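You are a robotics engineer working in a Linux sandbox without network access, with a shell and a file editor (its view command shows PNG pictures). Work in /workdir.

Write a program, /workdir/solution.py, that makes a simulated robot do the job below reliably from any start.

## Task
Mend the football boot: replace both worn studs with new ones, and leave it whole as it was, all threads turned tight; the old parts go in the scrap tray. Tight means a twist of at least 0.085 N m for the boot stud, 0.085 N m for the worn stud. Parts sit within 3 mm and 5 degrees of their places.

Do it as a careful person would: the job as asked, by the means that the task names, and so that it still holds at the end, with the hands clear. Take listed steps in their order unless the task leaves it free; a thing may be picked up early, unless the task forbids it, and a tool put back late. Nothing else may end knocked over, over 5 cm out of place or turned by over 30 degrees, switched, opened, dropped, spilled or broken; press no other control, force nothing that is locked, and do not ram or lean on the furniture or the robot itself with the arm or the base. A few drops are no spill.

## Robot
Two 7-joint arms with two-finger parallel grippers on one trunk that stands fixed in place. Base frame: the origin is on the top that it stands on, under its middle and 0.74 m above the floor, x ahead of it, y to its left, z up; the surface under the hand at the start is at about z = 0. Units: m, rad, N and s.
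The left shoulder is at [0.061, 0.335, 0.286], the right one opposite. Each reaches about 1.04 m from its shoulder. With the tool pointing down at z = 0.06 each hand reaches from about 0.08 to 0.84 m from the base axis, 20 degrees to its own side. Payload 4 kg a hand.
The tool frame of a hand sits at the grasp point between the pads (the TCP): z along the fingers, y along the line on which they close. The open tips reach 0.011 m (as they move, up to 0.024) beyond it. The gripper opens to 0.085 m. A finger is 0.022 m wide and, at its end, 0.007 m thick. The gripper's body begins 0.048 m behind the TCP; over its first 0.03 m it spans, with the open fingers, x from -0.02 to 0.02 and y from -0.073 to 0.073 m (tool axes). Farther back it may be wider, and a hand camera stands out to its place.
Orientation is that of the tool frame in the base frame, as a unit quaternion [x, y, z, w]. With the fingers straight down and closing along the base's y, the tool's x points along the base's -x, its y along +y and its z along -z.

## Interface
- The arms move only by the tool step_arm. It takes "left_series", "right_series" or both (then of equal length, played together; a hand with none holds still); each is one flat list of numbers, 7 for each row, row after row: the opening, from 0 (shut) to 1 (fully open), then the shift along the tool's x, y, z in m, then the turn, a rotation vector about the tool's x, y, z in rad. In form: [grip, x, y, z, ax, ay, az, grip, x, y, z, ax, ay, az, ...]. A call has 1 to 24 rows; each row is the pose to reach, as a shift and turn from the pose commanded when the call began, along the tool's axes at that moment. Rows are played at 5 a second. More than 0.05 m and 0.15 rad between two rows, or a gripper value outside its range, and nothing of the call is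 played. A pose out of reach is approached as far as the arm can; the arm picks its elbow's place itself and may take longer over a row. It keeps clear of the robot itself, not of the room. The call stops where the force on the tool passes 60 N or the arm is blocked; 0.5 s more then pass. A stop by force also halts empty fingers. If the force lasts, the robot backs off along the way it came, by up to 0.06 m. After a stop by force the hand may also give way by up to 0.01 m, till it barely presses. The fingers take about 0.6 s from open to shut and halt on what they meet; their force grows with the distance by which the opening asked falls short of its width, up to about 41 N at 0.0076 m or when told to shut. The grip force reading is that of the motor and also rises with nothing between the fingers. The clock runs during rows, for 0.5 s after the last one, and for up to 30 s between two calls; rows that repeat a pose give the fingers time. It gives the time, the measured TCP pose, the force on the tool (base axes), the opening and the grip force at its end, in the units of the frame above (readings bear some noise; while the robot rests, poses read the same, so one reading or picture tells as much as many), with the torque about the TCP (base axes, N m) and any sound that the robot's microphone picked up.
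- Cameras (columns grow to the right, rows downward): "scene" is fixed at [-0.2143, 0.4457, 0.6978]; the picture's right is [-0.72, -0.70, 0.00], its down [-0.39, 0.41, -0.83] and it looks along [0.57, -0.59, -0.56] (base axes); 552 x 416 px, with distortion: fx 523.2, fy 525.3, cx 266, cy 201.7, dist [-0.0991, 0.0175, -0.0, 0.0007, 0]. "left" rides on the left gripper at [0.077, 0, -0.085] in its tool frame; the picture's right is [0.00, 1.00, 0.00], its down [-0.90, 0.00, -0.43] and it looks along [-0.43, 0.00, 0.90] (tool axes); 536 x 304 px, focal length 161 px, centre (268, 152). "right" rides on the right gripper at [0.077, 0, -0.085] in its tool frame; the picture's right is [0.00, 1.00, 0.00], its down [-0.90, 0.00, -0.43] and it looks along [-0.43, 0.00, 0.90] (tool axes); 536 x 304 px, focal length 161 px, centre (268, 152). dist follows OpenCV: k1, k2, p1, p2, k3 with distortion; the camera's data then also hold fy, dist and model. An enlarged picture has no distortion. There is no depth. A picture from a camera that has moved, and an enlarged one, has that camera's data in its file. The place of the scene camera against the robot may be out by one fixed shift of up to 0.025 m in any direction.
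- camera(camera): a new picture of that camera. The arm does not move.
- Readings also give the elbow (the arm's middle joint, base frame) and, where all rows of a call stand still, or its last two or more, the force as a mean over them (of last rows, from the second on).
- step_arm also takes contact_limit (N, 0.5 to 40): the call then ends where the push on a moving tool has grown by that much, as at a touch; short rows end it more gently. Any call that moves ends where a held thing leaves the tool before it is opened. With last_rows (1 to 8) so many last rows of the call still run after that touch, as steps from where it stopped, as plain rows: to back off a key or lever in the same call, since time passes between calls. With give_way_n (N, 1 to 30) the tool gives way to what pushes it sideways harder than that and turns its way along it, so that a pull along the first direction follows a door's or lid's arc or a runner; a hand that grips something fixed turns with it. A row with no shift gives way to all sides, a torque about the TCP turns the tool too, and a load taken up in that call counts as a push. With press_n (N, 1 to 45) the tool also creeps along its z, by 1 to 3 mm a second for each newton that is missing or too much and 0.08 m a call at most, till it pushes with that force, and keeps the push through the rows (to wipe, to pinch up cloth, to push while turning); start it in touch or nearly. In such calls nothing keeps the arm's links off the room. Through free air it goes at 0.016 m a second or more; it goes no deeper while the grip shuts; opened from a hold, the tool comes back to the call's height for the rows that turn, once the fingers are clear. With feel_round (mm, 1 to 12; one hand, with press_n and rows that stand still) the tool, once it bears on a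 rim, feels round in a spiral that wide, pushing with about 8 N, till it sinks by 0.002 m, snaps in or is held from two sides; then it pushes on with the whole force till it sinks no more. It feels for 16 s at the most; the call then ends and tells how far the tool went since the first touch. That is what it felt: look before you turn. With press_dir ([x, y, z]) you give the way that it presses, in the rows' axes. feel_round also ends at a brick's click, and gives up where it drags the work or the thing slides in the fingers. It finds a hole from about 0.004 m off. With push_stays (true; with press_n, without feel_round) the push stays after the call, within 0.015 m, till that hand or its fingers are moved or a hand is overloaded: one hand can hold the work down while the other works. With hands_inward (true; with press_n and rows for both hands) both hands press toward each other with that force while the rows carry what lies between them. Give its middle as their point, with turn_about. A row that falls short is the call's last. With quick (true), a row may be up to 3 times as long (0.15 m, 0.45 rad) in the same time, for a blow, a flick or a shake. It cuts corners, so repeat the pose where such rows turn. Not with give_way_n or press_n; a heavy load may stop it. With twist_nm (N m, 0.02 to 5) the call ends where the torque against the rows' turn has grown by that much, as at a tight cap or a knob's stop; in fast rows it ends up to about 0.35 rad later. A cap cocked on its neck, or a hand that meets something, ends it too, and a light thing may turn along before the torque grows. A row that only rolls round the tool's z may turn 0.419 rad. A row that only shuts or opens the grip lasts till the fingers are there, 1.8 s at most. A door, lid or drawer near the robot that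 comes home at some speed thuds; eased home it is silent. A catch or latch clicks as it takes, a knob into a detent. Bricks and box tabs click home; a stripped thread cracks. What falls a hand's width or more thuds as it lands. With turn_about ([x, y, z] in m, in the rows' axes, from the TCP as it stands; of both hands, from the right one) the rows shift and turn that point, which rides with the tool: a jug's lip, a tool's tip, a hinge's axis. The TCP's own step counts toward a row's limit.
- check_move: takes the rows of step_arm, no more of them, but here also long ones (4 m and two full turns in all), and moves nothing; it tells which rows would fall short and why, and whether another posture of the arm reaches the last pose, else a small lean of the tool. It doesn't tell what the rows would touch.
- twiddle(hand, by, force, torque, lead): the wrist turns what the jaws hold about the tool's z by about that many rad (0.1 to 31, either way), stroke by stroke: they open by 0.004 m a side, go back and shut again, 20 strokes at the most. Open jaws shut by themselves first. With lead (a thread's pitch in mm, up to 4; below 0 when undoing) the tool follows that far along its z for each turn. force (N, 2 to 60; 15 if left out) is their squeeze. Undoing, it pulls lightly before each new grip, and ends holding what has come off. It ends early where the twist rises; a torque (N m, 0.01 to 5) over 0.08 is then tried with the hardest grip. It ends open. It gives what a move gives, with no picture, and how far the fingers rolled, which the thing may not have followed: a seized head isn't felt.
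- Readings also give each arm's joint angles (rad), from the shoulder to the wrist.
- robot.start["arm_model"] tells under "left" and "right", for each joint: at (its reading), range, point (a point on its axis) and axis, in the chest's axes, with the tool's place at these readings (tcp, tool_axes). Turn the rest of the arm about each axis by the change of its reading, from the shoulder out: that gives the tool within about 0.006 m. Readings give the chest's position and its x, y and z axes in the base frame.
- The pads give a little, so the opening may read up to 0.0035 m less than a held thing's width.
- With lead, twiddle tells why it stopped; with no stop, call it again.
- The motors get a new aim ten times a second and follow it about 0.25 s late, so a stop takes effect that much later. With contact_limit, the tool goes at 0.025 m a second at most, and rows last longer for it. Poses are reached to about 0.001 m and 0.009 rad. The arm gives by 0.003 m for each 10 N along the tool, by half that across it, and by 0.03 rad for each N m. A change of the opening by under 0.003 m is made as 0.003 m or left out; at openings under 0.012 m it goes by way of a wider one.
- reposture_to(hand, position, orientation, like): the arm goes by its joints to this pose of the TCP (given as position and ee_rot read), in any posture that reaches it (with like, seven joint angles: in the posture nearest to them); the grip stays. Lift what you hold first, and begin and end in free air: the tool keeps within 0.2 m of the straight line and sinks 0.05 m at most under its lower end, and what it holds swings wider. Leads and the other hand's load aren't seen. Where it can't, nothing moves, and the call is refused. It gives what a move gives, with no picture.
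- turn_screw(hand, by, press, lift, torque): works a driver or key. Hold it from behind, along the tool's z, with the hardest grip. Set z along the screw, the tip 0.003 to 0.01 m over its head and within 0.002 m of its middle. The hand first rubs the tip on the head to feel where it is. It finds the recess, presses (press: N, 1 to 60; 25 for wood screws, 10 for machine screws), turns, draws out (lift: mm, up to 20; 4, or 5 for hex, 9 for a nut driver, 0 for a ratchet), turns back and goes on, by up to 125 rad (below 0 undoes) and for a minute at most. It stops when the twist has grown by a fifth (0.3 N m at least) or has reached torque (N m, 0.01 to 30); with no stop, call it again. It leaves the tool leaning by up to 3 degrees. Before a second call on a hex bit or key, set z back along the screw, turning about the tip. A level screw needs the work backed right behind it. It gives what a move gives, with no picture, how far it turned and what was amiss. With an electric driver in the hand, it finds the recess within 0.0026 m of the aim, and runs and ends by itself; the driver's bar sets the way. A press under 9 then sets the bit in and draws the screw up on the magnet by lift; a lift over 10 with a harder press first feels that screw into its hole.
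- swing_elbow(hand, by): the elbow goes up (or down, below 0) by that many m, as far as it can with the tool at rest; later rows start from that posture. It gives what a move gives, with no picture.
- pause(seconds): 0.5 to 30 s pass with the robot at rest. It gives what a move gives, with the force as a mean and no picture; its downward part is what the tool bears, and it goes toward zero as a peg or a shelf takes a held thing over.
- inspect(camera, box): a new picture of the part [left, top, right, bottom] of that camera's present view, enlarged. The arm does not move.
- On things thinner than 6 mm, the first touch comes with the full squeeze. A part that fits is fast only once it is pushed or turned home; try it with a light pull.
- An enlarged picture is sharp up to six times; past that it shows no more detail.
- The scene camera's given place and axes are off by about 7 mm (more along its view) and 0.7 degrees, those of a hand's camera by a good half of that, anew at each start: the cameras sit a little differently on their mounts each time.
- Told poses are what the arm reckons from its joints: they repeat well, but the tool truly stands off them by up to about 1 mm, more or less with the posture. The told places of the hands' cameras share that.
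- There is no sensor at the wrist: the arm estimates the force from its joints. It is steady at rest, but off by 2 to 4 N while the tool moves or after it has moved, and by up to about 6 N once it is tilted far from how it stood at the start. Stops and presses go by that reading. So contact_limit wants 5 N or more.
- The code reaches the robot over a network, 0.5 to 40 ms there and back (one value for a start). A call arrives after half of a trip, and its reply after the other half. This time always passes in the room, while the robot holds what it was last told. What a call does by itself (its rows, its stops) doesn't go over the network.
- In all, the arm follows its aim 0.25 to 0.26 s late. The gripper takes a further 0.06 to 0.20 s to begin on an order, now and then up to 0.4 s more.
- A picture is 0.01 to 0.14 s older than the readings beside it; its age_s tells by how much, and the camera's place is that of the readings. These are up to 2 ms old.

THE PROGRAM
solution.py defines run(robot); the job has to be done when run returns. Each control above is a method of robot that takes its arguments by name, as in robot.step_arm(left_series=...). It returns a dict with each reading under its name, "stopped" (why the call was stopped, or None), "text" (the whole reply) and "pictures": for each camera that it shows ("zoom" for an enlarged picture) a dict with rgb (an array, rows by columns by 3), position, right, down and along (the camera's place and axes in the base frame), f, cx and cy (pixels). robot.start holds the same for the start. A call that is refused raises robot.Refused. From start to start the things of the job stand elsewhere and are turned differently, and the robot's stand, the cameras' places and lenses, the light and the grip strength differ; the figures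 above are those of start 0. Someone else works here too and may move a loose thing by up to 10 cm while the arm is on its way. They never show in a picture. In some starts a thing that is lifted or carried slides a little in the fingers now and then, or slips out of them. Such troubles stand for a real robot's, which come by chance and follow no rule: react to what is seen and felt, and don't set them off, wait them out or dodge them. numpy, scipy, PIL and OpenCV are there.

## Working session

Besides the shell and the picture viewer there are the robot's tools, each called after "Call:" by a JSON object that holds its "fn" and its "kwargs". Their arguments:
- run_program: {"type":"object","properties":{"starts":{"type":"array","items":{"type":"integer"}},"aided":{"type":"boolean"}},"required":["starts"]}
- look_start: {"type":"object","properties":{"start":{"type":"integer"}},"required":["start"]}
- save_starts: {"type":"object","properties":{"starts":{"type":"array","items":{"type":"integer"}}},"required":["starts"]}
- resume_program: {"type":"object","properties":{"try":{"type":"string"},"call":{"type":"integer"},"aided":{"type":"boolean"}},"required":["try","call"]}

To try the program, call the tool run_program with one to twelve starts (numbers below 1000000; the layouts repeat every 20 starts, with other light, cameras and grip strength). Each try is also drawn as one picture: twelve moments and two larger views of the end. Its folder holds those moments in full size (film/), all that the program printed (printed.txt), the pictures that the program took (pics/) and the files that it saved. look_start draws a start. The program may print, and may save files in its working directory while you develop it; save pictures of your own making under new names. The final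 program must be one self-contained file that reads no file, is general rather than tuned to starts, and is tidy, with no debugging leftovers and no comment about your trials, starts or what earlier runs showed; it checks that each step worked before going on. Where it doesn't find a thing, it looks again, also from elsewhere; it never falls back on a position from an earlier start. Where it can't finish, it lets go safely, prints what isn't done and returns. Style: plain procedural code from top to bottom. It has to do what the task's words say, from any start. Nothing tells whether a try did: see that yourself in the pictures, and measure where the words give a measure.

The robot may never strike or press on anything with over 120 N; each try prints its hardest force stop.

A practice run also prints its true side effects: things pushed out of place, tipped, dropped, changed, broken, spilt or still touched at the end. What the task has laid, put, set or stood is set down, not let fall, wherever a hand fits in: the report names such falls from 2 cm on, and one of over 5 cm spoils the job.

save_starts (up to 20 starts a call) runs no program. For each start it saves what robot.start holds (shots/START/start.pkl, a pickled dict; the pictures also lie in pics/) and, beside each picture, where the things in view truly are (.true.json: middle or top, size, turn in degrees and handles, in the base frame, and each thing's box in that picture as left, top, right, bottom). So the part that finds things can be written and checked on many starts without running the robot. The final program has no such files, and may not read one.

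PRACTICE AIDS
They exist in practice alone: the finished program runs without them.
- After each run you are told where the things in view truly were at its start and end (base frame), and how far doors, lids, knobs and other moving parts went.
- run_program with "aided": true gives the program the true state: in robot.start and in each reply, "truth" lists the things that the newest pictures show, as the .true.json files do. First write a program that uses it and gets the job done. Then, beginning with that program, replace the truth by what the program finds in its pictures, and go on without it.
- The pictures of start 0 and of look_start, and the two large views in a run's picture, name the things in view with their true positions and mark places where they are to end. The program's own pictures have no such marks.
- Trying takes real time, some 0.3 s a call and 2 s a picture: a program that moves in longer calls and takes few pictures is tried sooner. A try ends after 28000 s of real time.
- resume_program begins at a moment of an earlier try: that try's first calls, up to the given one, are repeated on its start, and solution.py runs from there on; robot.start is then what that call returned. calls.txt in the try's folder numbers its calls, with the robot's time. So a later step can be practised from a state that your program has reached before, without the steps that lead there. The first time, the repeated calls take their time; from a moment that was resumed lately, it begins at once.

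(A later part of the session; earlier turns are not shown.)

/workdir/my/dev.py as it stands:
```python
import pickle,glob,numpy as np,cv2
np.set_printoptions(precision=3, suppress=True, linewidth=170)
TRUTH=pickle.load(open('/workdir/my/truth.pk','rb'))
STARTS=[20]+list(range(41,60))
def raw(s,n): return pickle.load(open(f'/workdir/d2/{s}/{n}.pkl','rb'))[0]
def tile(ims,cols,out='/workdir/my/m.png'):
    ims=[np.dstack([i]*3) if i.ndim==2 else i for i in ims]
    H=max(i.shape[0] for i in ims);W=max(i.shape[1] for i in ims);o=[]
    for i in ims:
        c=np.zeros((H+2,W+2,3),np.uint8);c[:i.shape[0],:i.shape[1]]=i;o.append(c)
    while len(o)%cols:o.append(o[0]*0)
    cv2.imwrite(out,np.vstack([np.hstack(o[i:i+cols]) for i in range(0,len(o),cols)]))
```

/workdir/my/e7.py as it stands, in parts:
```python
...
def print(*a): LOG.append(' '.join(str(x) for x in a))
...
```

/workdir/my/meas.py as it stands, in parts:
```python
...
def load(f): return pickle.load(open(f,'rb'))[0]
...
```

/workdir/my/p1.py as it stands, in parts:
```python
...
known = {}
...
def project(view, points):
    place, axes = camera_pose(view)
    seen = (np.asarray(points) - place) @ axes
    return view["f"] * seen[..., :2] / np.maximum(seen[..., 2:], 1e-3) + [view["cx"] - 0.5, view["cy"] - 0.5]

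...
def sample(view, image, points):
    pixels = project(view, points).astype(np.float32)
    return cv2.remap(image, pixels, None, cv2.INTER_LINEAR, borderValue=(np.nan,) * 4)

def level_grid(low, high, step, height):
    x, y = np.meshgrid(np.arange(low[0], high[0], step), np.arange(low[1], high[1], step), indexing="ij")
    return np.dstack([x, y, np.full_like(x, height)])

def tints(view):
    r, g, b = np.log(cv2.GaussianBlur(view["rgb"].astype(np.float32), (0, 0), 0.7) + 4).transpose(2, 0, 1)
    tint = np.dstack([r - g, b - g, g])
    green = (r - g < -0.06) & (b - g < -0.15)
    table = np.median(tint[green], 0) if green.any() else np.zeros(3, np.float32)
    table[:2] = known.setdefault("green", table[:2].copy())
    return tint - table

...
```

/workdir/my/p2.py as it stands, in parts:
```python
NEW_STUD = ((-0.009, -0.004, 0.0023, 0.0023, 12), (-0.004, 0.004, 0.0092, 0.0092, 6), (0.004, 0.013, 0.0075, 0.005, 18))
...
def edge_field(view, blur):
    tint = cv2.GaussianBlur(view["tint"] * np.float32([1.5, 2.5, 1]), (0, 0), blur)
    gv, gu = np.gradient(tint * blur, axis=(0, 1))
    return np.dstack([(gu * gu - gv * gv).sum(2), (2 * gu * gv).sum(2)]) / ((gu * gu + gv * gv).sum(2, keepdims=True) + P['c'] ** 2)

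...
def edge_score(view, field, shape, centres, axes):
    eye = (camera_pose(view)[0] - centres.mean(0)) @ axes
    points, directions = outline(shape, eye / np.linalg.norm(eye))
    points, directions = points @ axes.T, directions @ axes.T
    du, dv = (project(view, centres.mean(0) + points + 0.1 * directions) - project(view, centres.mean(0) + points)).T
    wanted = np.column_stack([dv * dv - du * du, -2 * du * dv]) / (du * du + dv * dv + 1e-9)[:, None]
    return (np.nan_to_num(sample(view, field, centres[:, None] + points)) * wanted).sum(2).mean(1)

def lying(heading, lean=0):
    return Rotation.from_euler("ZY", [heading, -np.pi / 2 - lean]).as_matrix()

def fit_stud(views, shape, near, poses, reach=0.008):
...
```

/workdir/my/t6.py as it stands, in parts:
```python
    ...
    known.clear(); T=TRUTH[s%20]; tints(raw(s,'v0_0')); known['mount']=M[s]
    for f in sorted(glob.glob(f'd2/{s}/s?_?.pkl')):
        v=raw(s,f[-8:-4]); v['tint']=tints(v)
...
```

View /workdir/my/m.png

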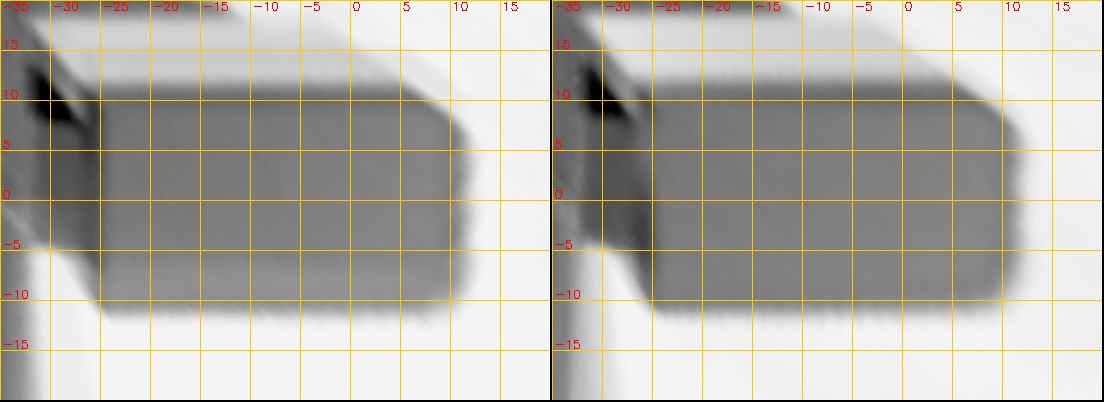

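```bash
cd /workdir; cat > my/p3.py <<'E'
from scipy.optimize import minimize
def calib2(views, tcp, axes, y=0.0426, tz=0.0085, clip=95):
    view = views[-1]
    light = cv2.GaussianBlur(np.max([v["rgb"] for v in views], 0).mean(2, dtype=np.float32), (0, 0), 0.6)
    light = np.log(np.minimum(light, clip))
    rim = np.linspace([[0.009, y+0.001, tz], [0.005, y, 0.011], [-0.011, y, 0.003]],
                      [[0.009, y+0.006, tz], [-0.005, y, 0.011], [-0.011, y, -0.022]], 10)
    out = np.array([[0.0004, 0, 0.0006], [0, -0.0007, 0], [0, -0.0007, 0]])
    both = lambda p: tcp + np.concatenate([p, p * [1, -1, 1]]) @ axes.T
    def misfit(mount):
        known["mount"] = np.array([*mount[:3], 0, 0, mount[3] * 10])
        return np.mean(sample(view, light, both(rim - out)) - sample(view, light, both(rim + out)))
    steps = np.arange(-0.009, 0.0091, 0.001)
    first = min(itertools.product(steps, steps, steps[::3], [0]), key=misfit)
    r=minimize(misfit, first, method="Powell", options=dict(direc=0.001 * np.eye(4)))
    misfit(r.x)
    return r.fun, both(rim)
E
cat > my/t7.py <<'E'
exec(open('my/dev.py').read()); exec(open('my/p1.py').read()); exec(open('my/p2.py').read()); exec(open('my/p3.py').read())
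M=pickle.load(open('my/mounts.pk','rb')); M2={}
for kw in [dict(),dict(clip=140),dict(y=0.043,tz=0.0085,clip=140),dict(y=0.043,tz=0.0075,clip=140),dict(y=0.043,tz=0.008,clip=255)]:
  D=[]
  for s in STARTS:
    known.clear(); views=[raw(s,f'v{i}_0') for i in range(4)]; r=pickle.load(open(f'd2/{s}/v3_0.pkl','rb'))[1]
    sc,rim=calib2(views,np.array(r['right_position']),Rotation.from_quat(r['right_ee_rot']).as_matrix(),**kw); M2[s]=known['mount']
    eq=M[s][:3]+np.cross(M[s][3:],[0,0.02,0.115])
    D.append([sc,*(M2[s][:3]-eq)*1000,np.degrees(M2[s][5]-M[s][5]),*M2[s][:3]*1000,np.degrees(M2[s][5])])
  print(kw,np.mean(D,0),np.std(D,0))
print(np.array(D)[:,:5].T)
pickle.dump(M2,open('my/mounts2.pk','wb'))
E
python my/t7.py
```

```text
{} [-0.501 -0.242  0.796  2.264  0.037 -0.119  0.241  3.319  0.031] [0.109 0.856 0.778 1.92  0.22  2.353 2.728 3.263 0.296]
{'clip': 140} [-0.738 -0.243  0.944  1.567  0.025 -0.12   0.389  2.622  0.02 ] [0.106 0.883 0.717 1.748 0.22  2.349 2.734 3.352 0.247]
{'y': 0.043, 'tz': 0.0085, 'clip': 140} [-0.732 -0.219  0.715  0.435  0.039 -0.096  0.16   1.49   0.034] [0.106 0.879 0.713 1.768 0.217 2.386 2.749 3.408 0.24 ]
{'y': 0.043, 'tz': 0.0075, 'clip': 140} [-0.681 -0.194  1.023  0.355  0.07  -0.071  0.468  1.41   0.064] [0.096 0.857 0.693 1.701 0.238 2.381 2.676 3.431 0.235]
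{'y': 0.043, 'tz': 0.008, 'clip': 255} [-0.795 -0.186  0.869  0.066  0.024 -0.063  0.314  1.121  0.018] [0.098 0.86  0.678 1.639 0.235 2.406 2.722 3.392 0.233]
[[-0.77  -0.804 -0.905 -0.87  -0.895 -0.809 -0.715 -0.778 -0.857 -0.764 -0.639 -0.743 -0.632 -0.976 -0.705 -1.    -0.696 -0.814 -0.733 -0.796]
 [ 0.389  0.791  0.708 -0.719 -0.771 -0.284  1.375 -1.033 -0.541 -0.443 -1.11   1.779 -0.717 -0.717 -0.715 -0.456  0.572 -1.356 -1.003  0.522]
 [-0.299  1.51   1.122  0.284  1.581  1.797  0.572  0.678  1.262  0.865  1.709  1.029  0.952  1.64   1.597 -0.419 -0.346  0.758  0.267  0.815]
 [ 3.976  0.23   2.522 -1.522 -0.178 -2.835  0.023 -1.145  1.107  1.616 -2.711 -1.757  1.074 -0.377  1.278 -0.49   0.551 -1.148  0.875  0.238]
 [ 0.014  0.169 -0.343 -0.176  0.065  0.182  0.077 -0.099 -0.4    0.153 -0.14   0.455  0.067 -0.059 -0.129 -0.09   0.441  0.048  0.452 -0.214]]
```

```bash
cd /workdir; cat > my/t9.py <<'E'
exec(open('my/dev.py').read()); exec(open('my/p1.py').read()); exec(open('my/p2.py').read())
M=pickle.load(open('my/mounts2.pk','rb'))
# mean sole outline in the boot's frame
acc=[];acc0=[]
for s in STARTS:
    known.clear(); T=TRUTH[s%20]; known['mount']=M[s]; tints(raw(s,'v0_0'))
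    for i in range(3):
        v=raw(s,f'v{i}_1'); t=tints(v); b=np.array(T['boot'][:2])
        g=level_grid((-0.08,-0.16),(0.08,0.16),0.0005,0.118)+[*b,0]
        acc.append(sample(v,v['rgb'].astype(np.float32),g))
m=np.uint8(np.nanmedian(acc,0))[...,::-1]; m=cv2.resize(m,None,fx=2,fy=2,interpolation=cv2.INTER_CUBIC)
g=level_grid((-0.08,-0.16),(0.08,0.16),0.00025,0.118)
for x,y,hx,hy,r in [(0,-.085,.042,.052,.039),(0.002,-.045,.047,.062,.045),(0,.05,.038,.089,.035)]:
    d=np.linalg.norm(np.maximum(abs(g[...,:2]-[x,y])-[hx-r,hy-r],0),axis=2)-r; m[abs(d)<0.0002]=(0,0,255)
for x,y in [(-.019,.104),(.0195,.104),(-.028,-.028),(.033,-.028),(-.029,-.081),(.029,-.081)]: cv2.circle(m,(int((y+.16)*4000),int((x+.08)*4000)),42,(255,0,0),1)
cv2.imwrite('my/m.png',m)
# stud shape
V=[]
for s in STARTS:
    known.clear(); T=TRUTH[s%20]; tints(raw(s,'v0_0')); known['mount']=M[s]
    for f in sorted(glob.glob(f'd2/{s}/s?_?.pkl')):
        v=raw(s,f[-8:-4]); v['tint']=tints(v)
        t=min(T['loose'],key=lambda t:np.linalg.norm(project(v,[*t[:2],.008])-[268,152]))
        c=np.array([t[0]+0.002*np.cos(t[2]),t[1]+0.002*np.sin(t[2]),0.008])
        sc,p,A=fit_stud([v],NEW_STUD,c,[lying(t[2])])
        if sc>0.4 and t[3]==90: V.append((s,v,edge_field(v,0.8),p,A))
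print(len(V))
def total(shape):
    o=[]
    for s,v,f,p,A in V[::2]:
        known['mount']=M[s]; o.append(edge_score(v,f,shape,level_grid(p[:2]-.0006,p[:2]+.00061,.0003,p[2]).reshape(-1,3),A).max())
    return np.mean(o)
x=[-0.009,0.0023,0.004,0.0092,0.013,0.0075,0.005]
mk=lambda x:((x[0],-x[2],x[1],x[1],12),(-x[2],x[2],x[3],x[3],6),(x[2],x[4],x[5],x[6],18))
for it in range(2):
  for i in range(7):
    c=[]
    for d in (-6,-3,0,3,6):
        y=list(x);y[i]+=d*1e-4;c.append((total(mk(y)),y))
    b,x=max(c)
  print(b,np.array(x)*1000)
E
python my/t9.py 2>&1 | grep -v -i warn
```

```text
117
0.5463471222394269 [-8.4  1.7  4.   9.2 13.6  8.1  4.7]
0.5480927367858791 [-8.4  1.7  4.   9.2 13.9  8.1  4.4]
```

View /workdir/my/m.png

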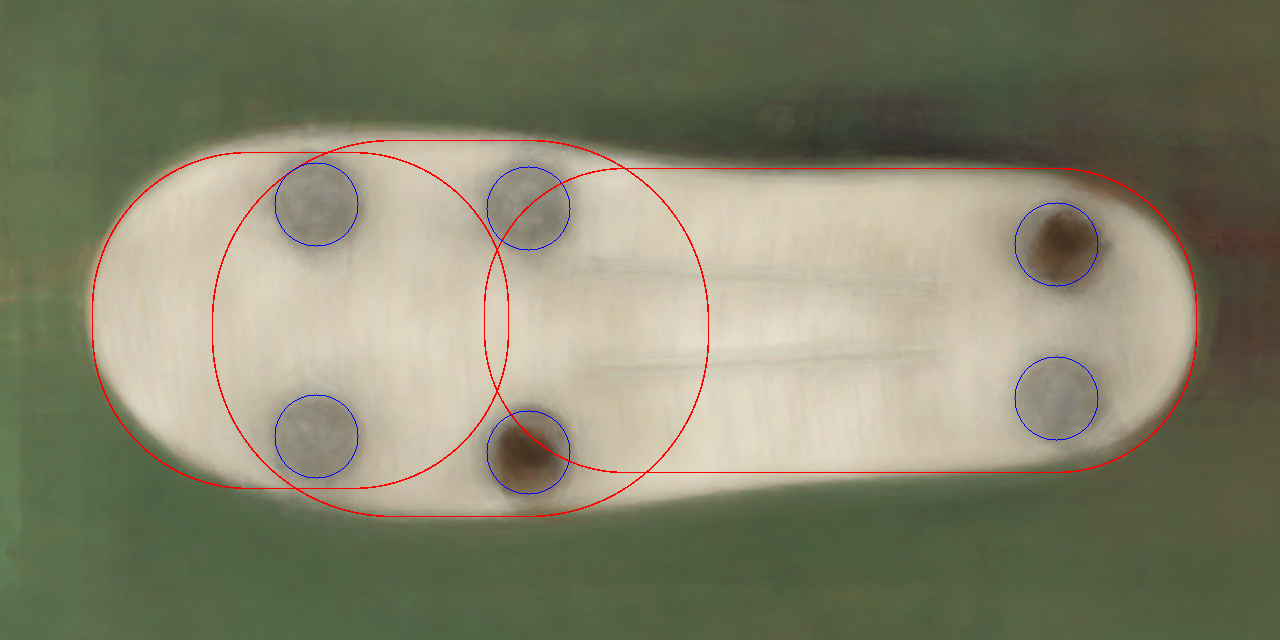

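```bash
cd /workdir; cat my/e5.py my/e6.py | cut -c1-260; grep -v "^   T" runs/007_start4/printed.txt | cut -c1-230 | tail -22; ls runs/013_start41/pics | head -5; cat runs/013_start41/pics/$(ls runs/013_start41/pics | grep -v true | grep json | tail -1)
```

```text
def run(robot):
    init(robot)
    def sh(h,n):
        shot(h,n); print(n, S['r'][h+'_joint angles'], S['r'][h+'_elbow'])
    def rp(h,p,R,**k):
        t=S['r']['time']
        try:
            r=note(robot.reposture_to(hand=h,position=[float(v) for v in p],orientation=[float(v) for v in Rot.from_matrix(R).as_quat()],**k)); print('dt',r['time']-t); short(r,h)
        except robot.Refused as e: print('refused',e)
    move('right',[0.33,-0.12,0.33],down(0),gap=0.03)
    move('left',[0.33,0.25,0.40])
    rp('left',[0.33,0.12,0.42],down(-90,-64))
    sh('left','a0'); zoom('left',[0.33,-0.12,0.42],'a1',130)
    move('right',[0.33,-0.12,0.33],down(90))
    zoom('left',[0.33,-0.12,0.42],'a2',130)
    zoom('left',[0.33,-0.12,0.35],'a3',70)
    move('right',[0.33,-0.3,0.3],down(0),gap=0.085)
    move('left',[0.30,0.30,0.3],down(-90,-64))
    move('left',[0.30,0.30,0.11],down(-90,-64))
    sh('left','b0'); zoom('left',[0.3,0.1,0.07],'b1',80)
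    move('left',[0.30,0.35,0.3],down(0,0))
    move('right',[0.30,-0.30,0.3],down(90,-64))
    move('right',[0.30,-0.30,0.11],down(90,-64))
    sh('right','b2'); zoom('right',[0.3,-0.1,0.07],'b3',80)
    move('right',[0.30,-0.30,0.3],down(90,-64))
    move('right',[0.16,-0.10,0.3],down(45,-50))
    move('right',[0.16,-0.10,0.11],down(45,-50))
    sh('right','b4'); zoom('right',[0.3,0,0.07],'b5',130)
    move('right',[0.16,-0.10,0.3],down(45,-50))
    move('right',[0.25,-0.2,0.25],down(110,-50))
    sh('right','c0'); zoom('right',[0,0,0.1],'c1',110)
    print(robot.check_move(right_series=[1,0,0,0.1,0,0,0, 1,0,0,0.3,0,0,0,1,0,0,0.9,0,0,0]))
def run(robot):
    init2(robot)
    def sh(h,n):
        shot(h,n); print(n, S['r'][h+'_joint angles'], S['r'][h+'_elbow'])
    rp('left',[0.15,0.45,0.45],down(-60))
    move('right',[0.33,-0.25,0.40],gap=0.03)
    rp('right',[0.32,-0.36,0.33],down(90,-60))
    move('right',[0.32,-0.36,0.11],down(90,-60))
    sh('right','b2'); zoom('right',[0.3,-0.2,0.07],'b3',80)
    move('right',[0.32,-0.36,0.33])
    rp('right',[0.42,-0.1,0.35],down(180,-30))
    move('right',[0.42,-0.1,0.11],down(180,-33))
    sh('right','b4'); zoom('right',[0.3,-0.1,0.07],'b5',150)
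    move('right',[0.42,-0.1,0.35])
    rp('right',[0.18,-0.12,0.33],down(150,-40))
    move('right',[0.18,-0.12,0.22],down(150,-45))
    sh('right','c0'); zoom('right',[0,0,0.08],'c1',110)
    move('right',[0.2,-0.12,0.35])
    rp('right',[0.25,-0.1,0.33],down(0,0))
    move('right',[0.377,-0.1,0.30],down(0,0))
    sh('right','c2'); zoom('right',[0.3,-0.1,0.12],'c3',110)
    move('right',[0.25,-0.05,0.30],down(0,0))
    zoom('right',[0.3,-0.05,0.0],'c4',80)
    move('right',[0.10,0.0,0.35],down(0,0))
    zoom('right',[0.0,0.0,0.1],'c5',80)
    move('right',[0.3,0.1,0.35],down(0,0))
    sh('right','c6')
    r=robot.check_move(right_series=[1,0,0,0.1,0,0,0, 1,0,0,0.3,0,0,0,1,0,0,0.9,0,0,0]); print(r)
rp dt 11.2 dq 3.6404482881123563 [-0.936  -0.373   0.      1.6798  0.0001  1.835  -1.1584] [-0.965, -0.374, -0.012, 1.681, -0.007, 1.836, -1.14] [-0.1  0.  -0.1] None
move right [ 0.3301 -0.2496  0.4   ] err mm [0.1 0.4 0. ] deg 0.11 gap 0.0296 0.0 F [-0.3, 1.3, -1.9] [-0.16, -0.11, 0.01] None []
rp dt 10.3 dq 3.3530866598612232 [-0.8564  0.3611  0.      1.8779 -0.6182  1.776  -0.5531] [-0.843, 0.361, 0.021, 1.881, -0.621, 1.78, -0.543] [-0.2  0.1  0.1] None
move right [ 0.3193 -0.3607  0.1097] err mm [-0.7 -0.7 -0.3] deg 0.26 gap 0.0296 0.0 F [-0.2, -1.5, 0.8] [-0.23, -0.03, 0.1] None []
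b2 [-0.85, 0.836, 0.01, 2.037, -0.641, 1.262, -0.182] [0.262, -0.5679, 0.5681]
move right [ 0.3198 -0.3595  0.3309] err mm [-0.2  0.5  0.9] deg 0.49 gap 0.0296 0.2 F [-1.5, -3.1, -0.4] [0.27, -0.28, -0.27] None []
rp dt 3.9 dq 1.2469218431604296 [ 0.4179  0.6354  0.      0.9558 -0.2278  2.0256 -0.4687] [0.408, 0.634, -0.03, 0.958, -0.211, 2.021, -0.482] [-0.9  0.5 -0.4] None
move right [ 0.4194 -0.099   0.1099] err mm [-0.6  1.  -0.1] deg 0.44 gap 0.0296 0.0 F [-1.2, -0.2, 0.1] [-0.01, -0.41, -0.17] None []
b4 [0.4, 0.878, -0.01, 1.328, -0.22, 1.478, -0.325] [0.3598, -0.2088, 0.555]
move right [ 0.4205 -0.0997  0.3502] err mm [0.5 0.3 0.2] deg 0.60 gap 0.0296 0.1 F [-2.5, 1.6, -1.7] [-0.24, -0.24, -0.01] None []
rp dt 3.4 dq 1.050542595677478 [ 0.3574  0.0723  0.      1.9545 -0.519   1.6007 -0.7655] [0.288, 0.077, -0.075, 1.953, -0.517, 1.597, -0.77] [-0.1  0.3 -0.4] None
move right [ 0.1796 -0.1211  0.22  ] err mm [-0.4 -1.1  0. ] deg 0.12 gap 0.0296 0.0 F [-2.1, 1.1, -0.3] [-0.01, -0.41, 0.18] None []
c0 [0.307, 0.314, 0.0, 2.162, -0.572, 1.306, -0.494] [0.185, -0.296, 0.6859]
move right [ 0.1998 -0.1197  0.351 ] err mm [-0.2  0.3  1. ] deg 0.47 gap 0.0296 0.1 F [-0.5, -0.6, 0.1] [-0.03, -0.34, -0.23] None []
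rp dt 9.3 dq 3.000510221252497 [ 0.876  -0.0207  0.      1.8056  0.      1.3567  2.2655] [0.564, -0.01, -0.304, 1.796, -0.007, 1.36, 2.274] [ 0.   0.1 -0.5] None
move right [ 0.377  -0.0995  0.3016] err mm [0.  0.5 1.6] deg 0.49 gap 0.0296 0.1 F [-0.9, -0.9, -1.0] [0.1, -0.01, -0.13] None []
c2 [0.454, 0.222, -0.22, 1.63, 0.056, 1.29, 2.456] [0.1441, -0.295, 0.6969]
move right [ 0.2483 -0.0513  0.3006] err mm [-1.7 -1.3  0.6] deg 0.40 gap 0.0296 0.0 F [-1.0, 0.0, -1.1] [-0.14, -0.26, 0.01] None []
move right [0.1009 0.0007 0.3499] err mm [ 0.9  0.7 -0.1] deg 0.43 gap 0.0296 0.1 F [-0.1, -0.9, -0.9] [0.14, -0.1, 0.07] None []
move right [0.3013 0.0997 0.3501] err mm [ 1.3 -0.3  0.1] deg 0.53 gap 0.0296 0.1 F [-1.3, -0.2, -1.3] [0.02, -0.25, -0.14] None []
c6 [0.822, 0.476, -0.417, 1.138, 0.187, 1.567, 1.936] [0.1939, -0.1939, 0.6611]
{'stopped': None, 'text': 'every row is in reach', 'every row is in reach': '', 'truth': [{'name': 'boot stud', 'centre': [0.165, -0.133, 0.008], 'size': [0.018, 0.016, 0.022], 'yaw': 100.0, 'tilt': 90, 'foot_top_z': [0.0, 0.016]}
000_left.json
000_left.png
000_right.json
000_right.png
000_scene.json
{"position": [0.2949, -0.3528, 0.4184], "right": [-0.985, -0.1726, -0.0022], "down": [-0.15, 0.8493, 0.5061], "along": [-0.0855, 0.4989, -0.8624], "f": 978.6, "cx": 249.8, "cy": 6.1, "age_s": 0.028}
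```

```bash
cd /workdir; cat my/e3.py my/e4.py | cut -c1-240; grep -v "^   T" runs/005_start0/printed.txt | cut -c1-330 | grep -v "^move" | tail -8;  grep -v "^   T" runs/003_start0/printed.txt | cut -c1-420 | grep -v "^move" | tail -4
```

```text
def tr():
    r = S['robot'].camera(camera='right')
    for t in r['truth'] if isinstance(r['truth'], list) else r['truth']['things']:
        if t['name']=='worn stud' and t['centre'][1]<0.05: print('   T', t['name'], t['centre'], t['yaw'], t['tilt'], t['foot_top_z'])
def run(robot):
    init(robot); S['rightg']=0
    p,R=pose('right')
    move('right',[p[0],p[1],0.161])
    tr()
    for k in range(14):
        r=note(robot.step_arm(right_series=[0,0,0,0.0007,0,0,0]*3)); print(r['right_position'],r['right_mean force'],r['stopped'], r['text'].split('chest axes')[-1][60:])
        if r['right_mean force'][2]>8: break
    tr()
    zoom('right',[0.335,-0.028,0.13],'a0',40)
    move('right',gap=0.03,hold=3)
    tr()
    zoom('right',[0.335,-0.028,0.13],'a1',40)
    note(robot.pause(seconds=3))
    tr()
    r=move('right', gap=0.0, hold=3); short(r,'right')
    for i in range(4):
        r=note(robot.twiddle(hand='right',by=31,force=15,lead=0.8,torque=0.12)); short(r,'right')
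        tr()
        zoom('right',[0.335,-0.028,0.13],'b%d'%i,40)
        if r['stopped']: break
def tr():
    r = S['robot'].camera(camera='right')
    for t in r['truth'] if isinstance(r['truth'], list) else r['truth']['things']:
        if t['name']=='worn stud' and t['centre'][1]<0.05: print('   T', t['name'], t['centre'], t['yaw'], t['tilt'], t['foot_top_z']); return t
def run(robot):
    init(robot); S['rightg']=0
    p,R=pose('right')
    hole=np.array([0.3355,-0.028,0.123])
    for n,(tilt,off) in enumerate([(4,0),(0,0.0015),(8,0),(0,0.003),(12,0),(18,0)]):
        print('=====',tilt,off)
        Rt=R@Rot.from_euler('y',tilt,degrees=True).as_matrix()
        q=hole-Rt@[0,0,0.031]+[0,off,0]
        move('right',q+[0,0,0.006],Rt)
        move('right',q+[0,0,0.004],Rt)
        tr()
        r=move('right',q-[0,0,0.004],Rt,contact_limit=7,step=0.001)
        tr()
        r=note(robot.step_arm(right_series=[0,0,0,0,0,0,0]*6,press_n=6,press_dir=[float(v) for v in Rt.T@[0,0,-1]])); short(r,'right')
        tr()
        move('right',gap=0.032,hold=3)
        t=tr()
        zoom('right',[0.335,-0.028,0.13],'a%d'%n,40)
        if t['tilt']>30: break
        move('right',hole+[0,0,0.031],R)
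        move('right', gap=0.0, hold=3)
        r=move('right',hole+[0,0,0.041],R,contact_limit=10,step=0.002)
        tr()
        if r['stopped']: break
  > time: 242.3 | right_position: [0.3355, -0.0243, 0.1535] | right_ee_rot: [0.708, -0.702, 0.05, 0.057] | right_force: [-1.8, -3.8, 6.0] | right_mean force: [-1.73, -3.59, 5.62] | right_torque: [0.02, -0.13, 0.13] | right_finger_gap: 0.016 | right_gripper_force: 40.8
a2 {'position': array([ 0.336 , -0.0877,  0.2496]), 'right': array([-0.9999, -0.0081,  0.0087]), 'down': array([-0.0053,  0.9573,  0.2893]), 'along': array([-0.0106,  0.2892, -0.9572]), 'f': 815.5, 'cx': 268.0, 'cy': 15.2, 'age_s': 0.037, 'rgb': (304, 536, 3)}
===== 0 0.003
  > time: 254.3 | right_position: [0.3356, -0.0255, 0.1522] | right_ee_rot: [0.707, -0.707, -0.002, 0.004] | right_force: [-1.5, -5.9, 5.7] | right_mean force: [-1.34, -5.7, 5.55] | right_torque: [0.2, -0.17, -0.25] | right_finger_gap: 0.0164 | right_gripper_force: 40.9
a3 {'position': array([ 0.3352, -0.1024,  0.2379]), 'right': array([-1.    ,  0.0008,  0.0057]), 'down': array([0.0032, 0.9049, 0.4257]), 'along': array([-0.0048,  0.4257, -0.9049]), 'f': 815.5, 'cx': 268.0, 'cy': 20.3, 'age_s': 0.054, 'rgb': (304, 536, 3)}
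===== 12 0
  > time: 266.3 | right_position: [0.3356, -0.022, 0.1518] | right_ee_rot: [0.703, -0.702, 0.076, 0.082] | right_force: [-1.2, -5.3, 7.1] | right_mean force: [-1.12, -4.98, 5.67] | right_torque: [0.1, -0.18, 0.18] | right_finger_gap: 0.016 | right_gripper_force: 40.8
a4 {'position': array([ 0.3355, -0.0784,  0.252 ]), 'right': array([-1.    , -0.0006,  0.008 ]), 'down': array([0.0012, 0.9759, 0.2183]), 'along': array([-0.0079,  0.2183, -0.9758]), 'f': 815.5, 'cx': 268.0, 'cy': 15.2, 'age_s': 0.028, 'rgb': (304, 536, 3)}
  > time: 211.7 | right_position: [0.336, -0.0281, 0.1597] | right_ee_rot: [0.71, -0.705, -0.002, 0.005] | right_force: [-1.6, 0.7, 0.0] | right_torque: [-0.2, -0.44, -0.03] | right_finger_gap: 0.0184 | right_gripper_force: 40.7 | fingers rolled: -9.425 | strokes: 4 | stopped: it has come off its thread and is still held
b2 {'position': array([ 0.3364, -0.1049,  0.2453]), 'right': array([-0.9999, -0.0073,  0.007 ]), 'down': array([-0.0036,  0.9043,  0.4267]), 'along': array([-0.0095,  0.4267, -0.9044]), 'f': 815.5, 'cx': 268.0, 'cy': 35.5, 'age_s': 0.055, 'rgb': (304, 536, 3)}
c0 {'position': array([ 0.3364, -0.1051,  0.275 ]), 'right': array([-0.9999, -0.0073,  0.0071]), 'down': array([-0.0035,  0.9041,  0.4272]), 'along': array([-0.0095,  0.4271, -0.9042]), 'f': 815.5, 'cx': 268.0, 'cy': 131.7, 'age_s': 0.032, 'rgb': (304, 536, 3)}
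c1 {'position': array([ 0.3364, -0.1051,  0.275 ]), 'right': array([-0.9999, -0.0074,  0.0071]), 'down': array([-0.0036,  0.9042,  0.4271]), 'along': array([-0.0095,  0.4271, -0.9042]), 'f': 815.5, 'cx': 273.1, 'cy': -0.0, 'age_s': 0.052, 'rgb': (304, 536, 3)}
```

```bash
cd /workdir; cat > my/p4.py <<'E'
SOLE_TOP = 0.118
SOLE = [(-0.001, -0.090, 0.046, 0.048, 0.045, 0.068, SOLE_TOP), (0.001, -0.045, 0.049, 0.060, 0.048, 0.050, SOLE_TOP),
        (0, 0.050, 0.039, 0.089, 0.036, 0.040, SOLE_TOP)]
STAND = [(0, 0.066, 0.054, 0.075, 0, 0, 0.016), (0, 0.078, 0.025, 0.025, 0.025, 0, 0.05)]
TRAY = [(0, 0, 0.065, 0.05, 0.01, 0, 0.028)]
HOLDER = [(0, 0, 0.03, 0.06, 0, 0, 0.022)]
CHART = [(0, 0, 0.21, 0.097 - 0.0155 * i, 0, 0, 0.0445 * (i + 1)) for i in range(6)]
WHITE = ((0.1, 0.12, 0), (0.32, 0.4, 3))
THINGS = {"boot": (SOLE, SOLE_TOP, WHITE), "chart": (CHART, 0, WHITE),
          "tray": (TRAY, 0.028, ((0.7, -1, -3), (3, 1, 3))), "holder": (HOLDER, 0.022, ((0.27, -0.2, -0.5), (0.55, 0.1, 3)))}
BENCH = (0.0, -0.46), (0.78, 0.46)

def outside(solid, place, points):
    """Distance in plan from points to a solid of a thing that stands at place (x, y, heading)."""
    x, y, half_x, half_y, corner = solid[:5]
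    dx, dy = points[..., 0] - place[0], points[..., 1] - place[1]
    c, s = np.cos(place[2]), np.sin(place[2])
    return np.hypot(np.maximum(abs(c * dx + s * dy - x) - half_x + corner, 0), np.maximum(abs(c * dy - s * dx - y) - half_y + corner, 0)) - corner

def fit_thing(views, name):
    solids, level, (low, high) = THINGS[name]
    step = 0.002
    grid = level_grid(*BENCH, step, level)
    tint = np.array([sample(view, view["tint"], grid) for view in views])
    bench = (abs(tint[..., :2]) < [0.12, 0.1]).all(-1).any(0)
    match = ((tint > low) & (tint < high)).all(-1).any(0)
    evidence = cv2.GaussianBlur(np.float32(np.where(bench, -1, match)), (0, 0), 2)
    size = step * int(max(np.hypot(abs(s[0]) + s[2], abs(s[1]) + s[3]) for s in solids) / step + 8)
    patch = level_grid((-size, -size), (size + step / 2, size + step / 2), step, 0)
    best = (-9, None)
    for heading in np.radians(np.arange(0, 360, 2)):
        distance = np.min([outside(solid, (0, 0, heading), patch) for solid in solids], 0)
        inner, ring = distance <= 0, (distance > 0) & (distance < 0.012)
        score = cv2.filter2D(evidence, -1, np.float32(inner / inner.sum() - 0.5 * ring / ring.sum()), borderType=cv2.BORDER_CONSTANT)
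        if score.max() > best[0]:
            best = score.max(), np.array([*grid.reshape(-1, 3)[score.argmax(), :2], heading])
    return best

def spots(view, thr=0.05):
    grid = level_grid(*BENCH, 0.002, 0.008)
    blue = cv2.GaussianBlur(np.nan_to_num(sample(view, view["tint"], grid)[..., 1]), (0, 0), 1)
    blob = cv2.GaussianBlur(cv2.morphologyEx(blue, cv2.MORPH_TOPHAT, cv2.getStructuringElement(cv2.MORPH_ELLIPSE, (15, 15))), (0, 0), 2)
    peaks = (blob == cv2.dilate(blob, np.ones((9, 9)))) & (blob > thr)
    o=np.argsort(-blob[peaks])
    return grid[peaks][o], blob[peaks][o]
E
cat > my/t10.py <<'E'
exec(open('my/dev.py').read()); exec(open('my/p1.py').read()); exec(open('my/p2.py').read()); exec(open('my/p4.py').read())
import time,sys
M=pickle.load(open('my/mounts2.pk','rb'))
for s in STARTS:
    known.clear(); T=TRUTH[s%20]; known['mount']=M[s]
    views=[raw(s,f'v{i}_0') for i in range(4)]
    for v in views: v['tint']=tints(v)
    o=[];t=time.time()
    for n in THINGS:
        sc,p=fit_thing(views,n); per=360 if n=='boot' else 180
        o.append('%s %.2f %3.0f %3.0f %3.0f'%(n[0],sc,*(p-T[n])[:2]*1000,(np.degrees(p[2]-T[n][2])+per/2)%per-per/2))
    for t_ in T['loose']:
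        a=[]
        for v in views:
            P_,b=spots(v); k=np.linalg.norm(P_[:,:2]-t_[:2],axis=1)<0.01
            a.append('%.2f'%b[k].max() if k.any() else ' -- ')
        o.append(' '.join(a))
    print(s,' | '.join(o),'%.0fs'%(time.time()-t))
E
python my/t10.py
```

```text
20 b 1.24   2   0  -2 | c 0.97   2   1   0 | t 1.12   3   0  -2 | h 1.16   3   3   0 | 0.19 0.21 0.19 0.16 |  --   --  0.14 0.26 7s
41 b 1.24   0   2   0 | c 1.06  11   2   0 | t 1.18   3  -5   2 | h 1.17   3   3   0 | 0.26  --  0.19 0.12 | 0.20 0.21  --  0.21 7s
42 b 1.24   0   0   0 | c 1.03   3  -1   0 | t 1.19   3  -3   0 | h 1.14   1  -1   0 | 0.11 0.11 0.16 0.21 | 0.25 0.19  --  0.22 7s
43 b 1.24   0   2   0 | c 1.03  -1   2   1 | t 1.18   1   1   0 | h 1.11   1   3   0 | 0.19 0.18  --  0.19 | 0.17 0.22  --  0.19 7s
44 b 1.22   0  -2   0 | c 0.98   3  -1   0 | t 1.18   3  -5   0 | h 1.12   1   3   0 | 0.14 0.22 0.14 0.18 | 0.23  --   --  0.12 6s
45 b 1.23   0   0   0 | c 0.97  -1  -5   1 | t 1.14   0  -2   0 | h 1.14  -1   1   0 | 0.23 0.23  --  0.24 | 0.23 0.27 0.17 0.14 6s
46 b 1.22   4   0   0 | c 1.01   4   2  -1 | t 1.17   4  -2   0 | h 1.11   2   0  -2 | 0.18  --  0.23 0.19 | 0.21 0.21  --  0.19 6s
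47 b 1.23   0   0   0 | c 1.03  -2   0   1 | t 1.19   1  -1   0 | h 1.10  -1   1   0 | 0.22 0.22 0.17 0.18 | 0.21 0.16  --  0.11 6s
48 b 1.22   0  -2   0 | c 1.01  -4  -4   1 | t 1.21  -1  -5   0 | h 1.17   1   1   0 | 0.20 0.15  --  0.20 | 0.19 0.16 0.19 0.18 6s
49 b 1.24   0   0   0 | c 1.03   3   3   0 | t 1.15   1  -1   0 | h 1.14   1   1   0 | 0.21 0.12 0.21 0.23 | 0.23 0.12  --  0.17 6s
50 b 1.22   0  -4  -2 | c 1.05   0  -2   1 | t 1.13   0  -6  -1 | h 1.17  -1  -1   0 | 0.14 0.26 0.19 0.12 |  --  0.19 0.26 0.19 6s
51 b 1.23   2   2   0 | c 0.96   2  -2   1 | t 1.16   5  -1   0 | h 1.03   2  -1   1 | 0.16 0.23  --  0.17 | 0.17 0.10  --  0.06 6s
52 b 1.22   0   0   0 | c 1.01   3   0   1 | t 1.17   1  -3   0 | h 1.11   1   1   0 | 0.18  --  0.22 0.14 | 0.19  --  0.07 0.19 6s
53 b 1.21  -2   0   0 | c 1.07   1   2   0 | t 1.12  -2   0  -1 | h 1.13  -1   1   0 | 0.22  --  0.17 0.21 | 0.17 0.15  --  0.18 6s
54 b 1.24   0  -2   0 | c 1.03   4   2   1 | t 1.17   1  -5   0 | h 1.16   1   1   0 | 0.18 0.17  --  0.20 | 0.07 0.17 0.22 0.07 6s
55 b 1.24   0   0   0 | c 1.05   3   2   0 | t 1.16   1   0   1 | h 1.16   1   3   0 | 0.15  --  0.20 0.18 | 0.19 0.19 0.22 0.14 6s
56 b 1.22   0   2  -2 | c 0.94  -1   6  -1 | t 1.14   1   2  -1 | h 1.17  -2   2   0 | 0.15 0.24 0.19 0.19 | 0.14 0.21  --  0.23 6s
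57 b 1.23  -2   0   0 | c 0.99  -3   1   1 | t 1.16   1  -2   1 | h 1.11  -1   3   0 | 0.23 0.11 0.17 0.22 | 0.24 0.16 0.23 0.17 6s
58 b 1.21   0   0  -2 | c 0.98   1  -4   1 | t 1.13   0   1  -2 | h 1.17  -1   3  -2 |  --   --  0.15 0.14 | 0.22  --  0.14 0.20 6s
59 b 1.21   2   2   0 | c 1.02   0  -1   1 | t 1.08   2  -1   0 | h 1.09   3   1   0 | 0.17 0.18  --   --  | 0.22 0.07 0.15 0.17 6s
```

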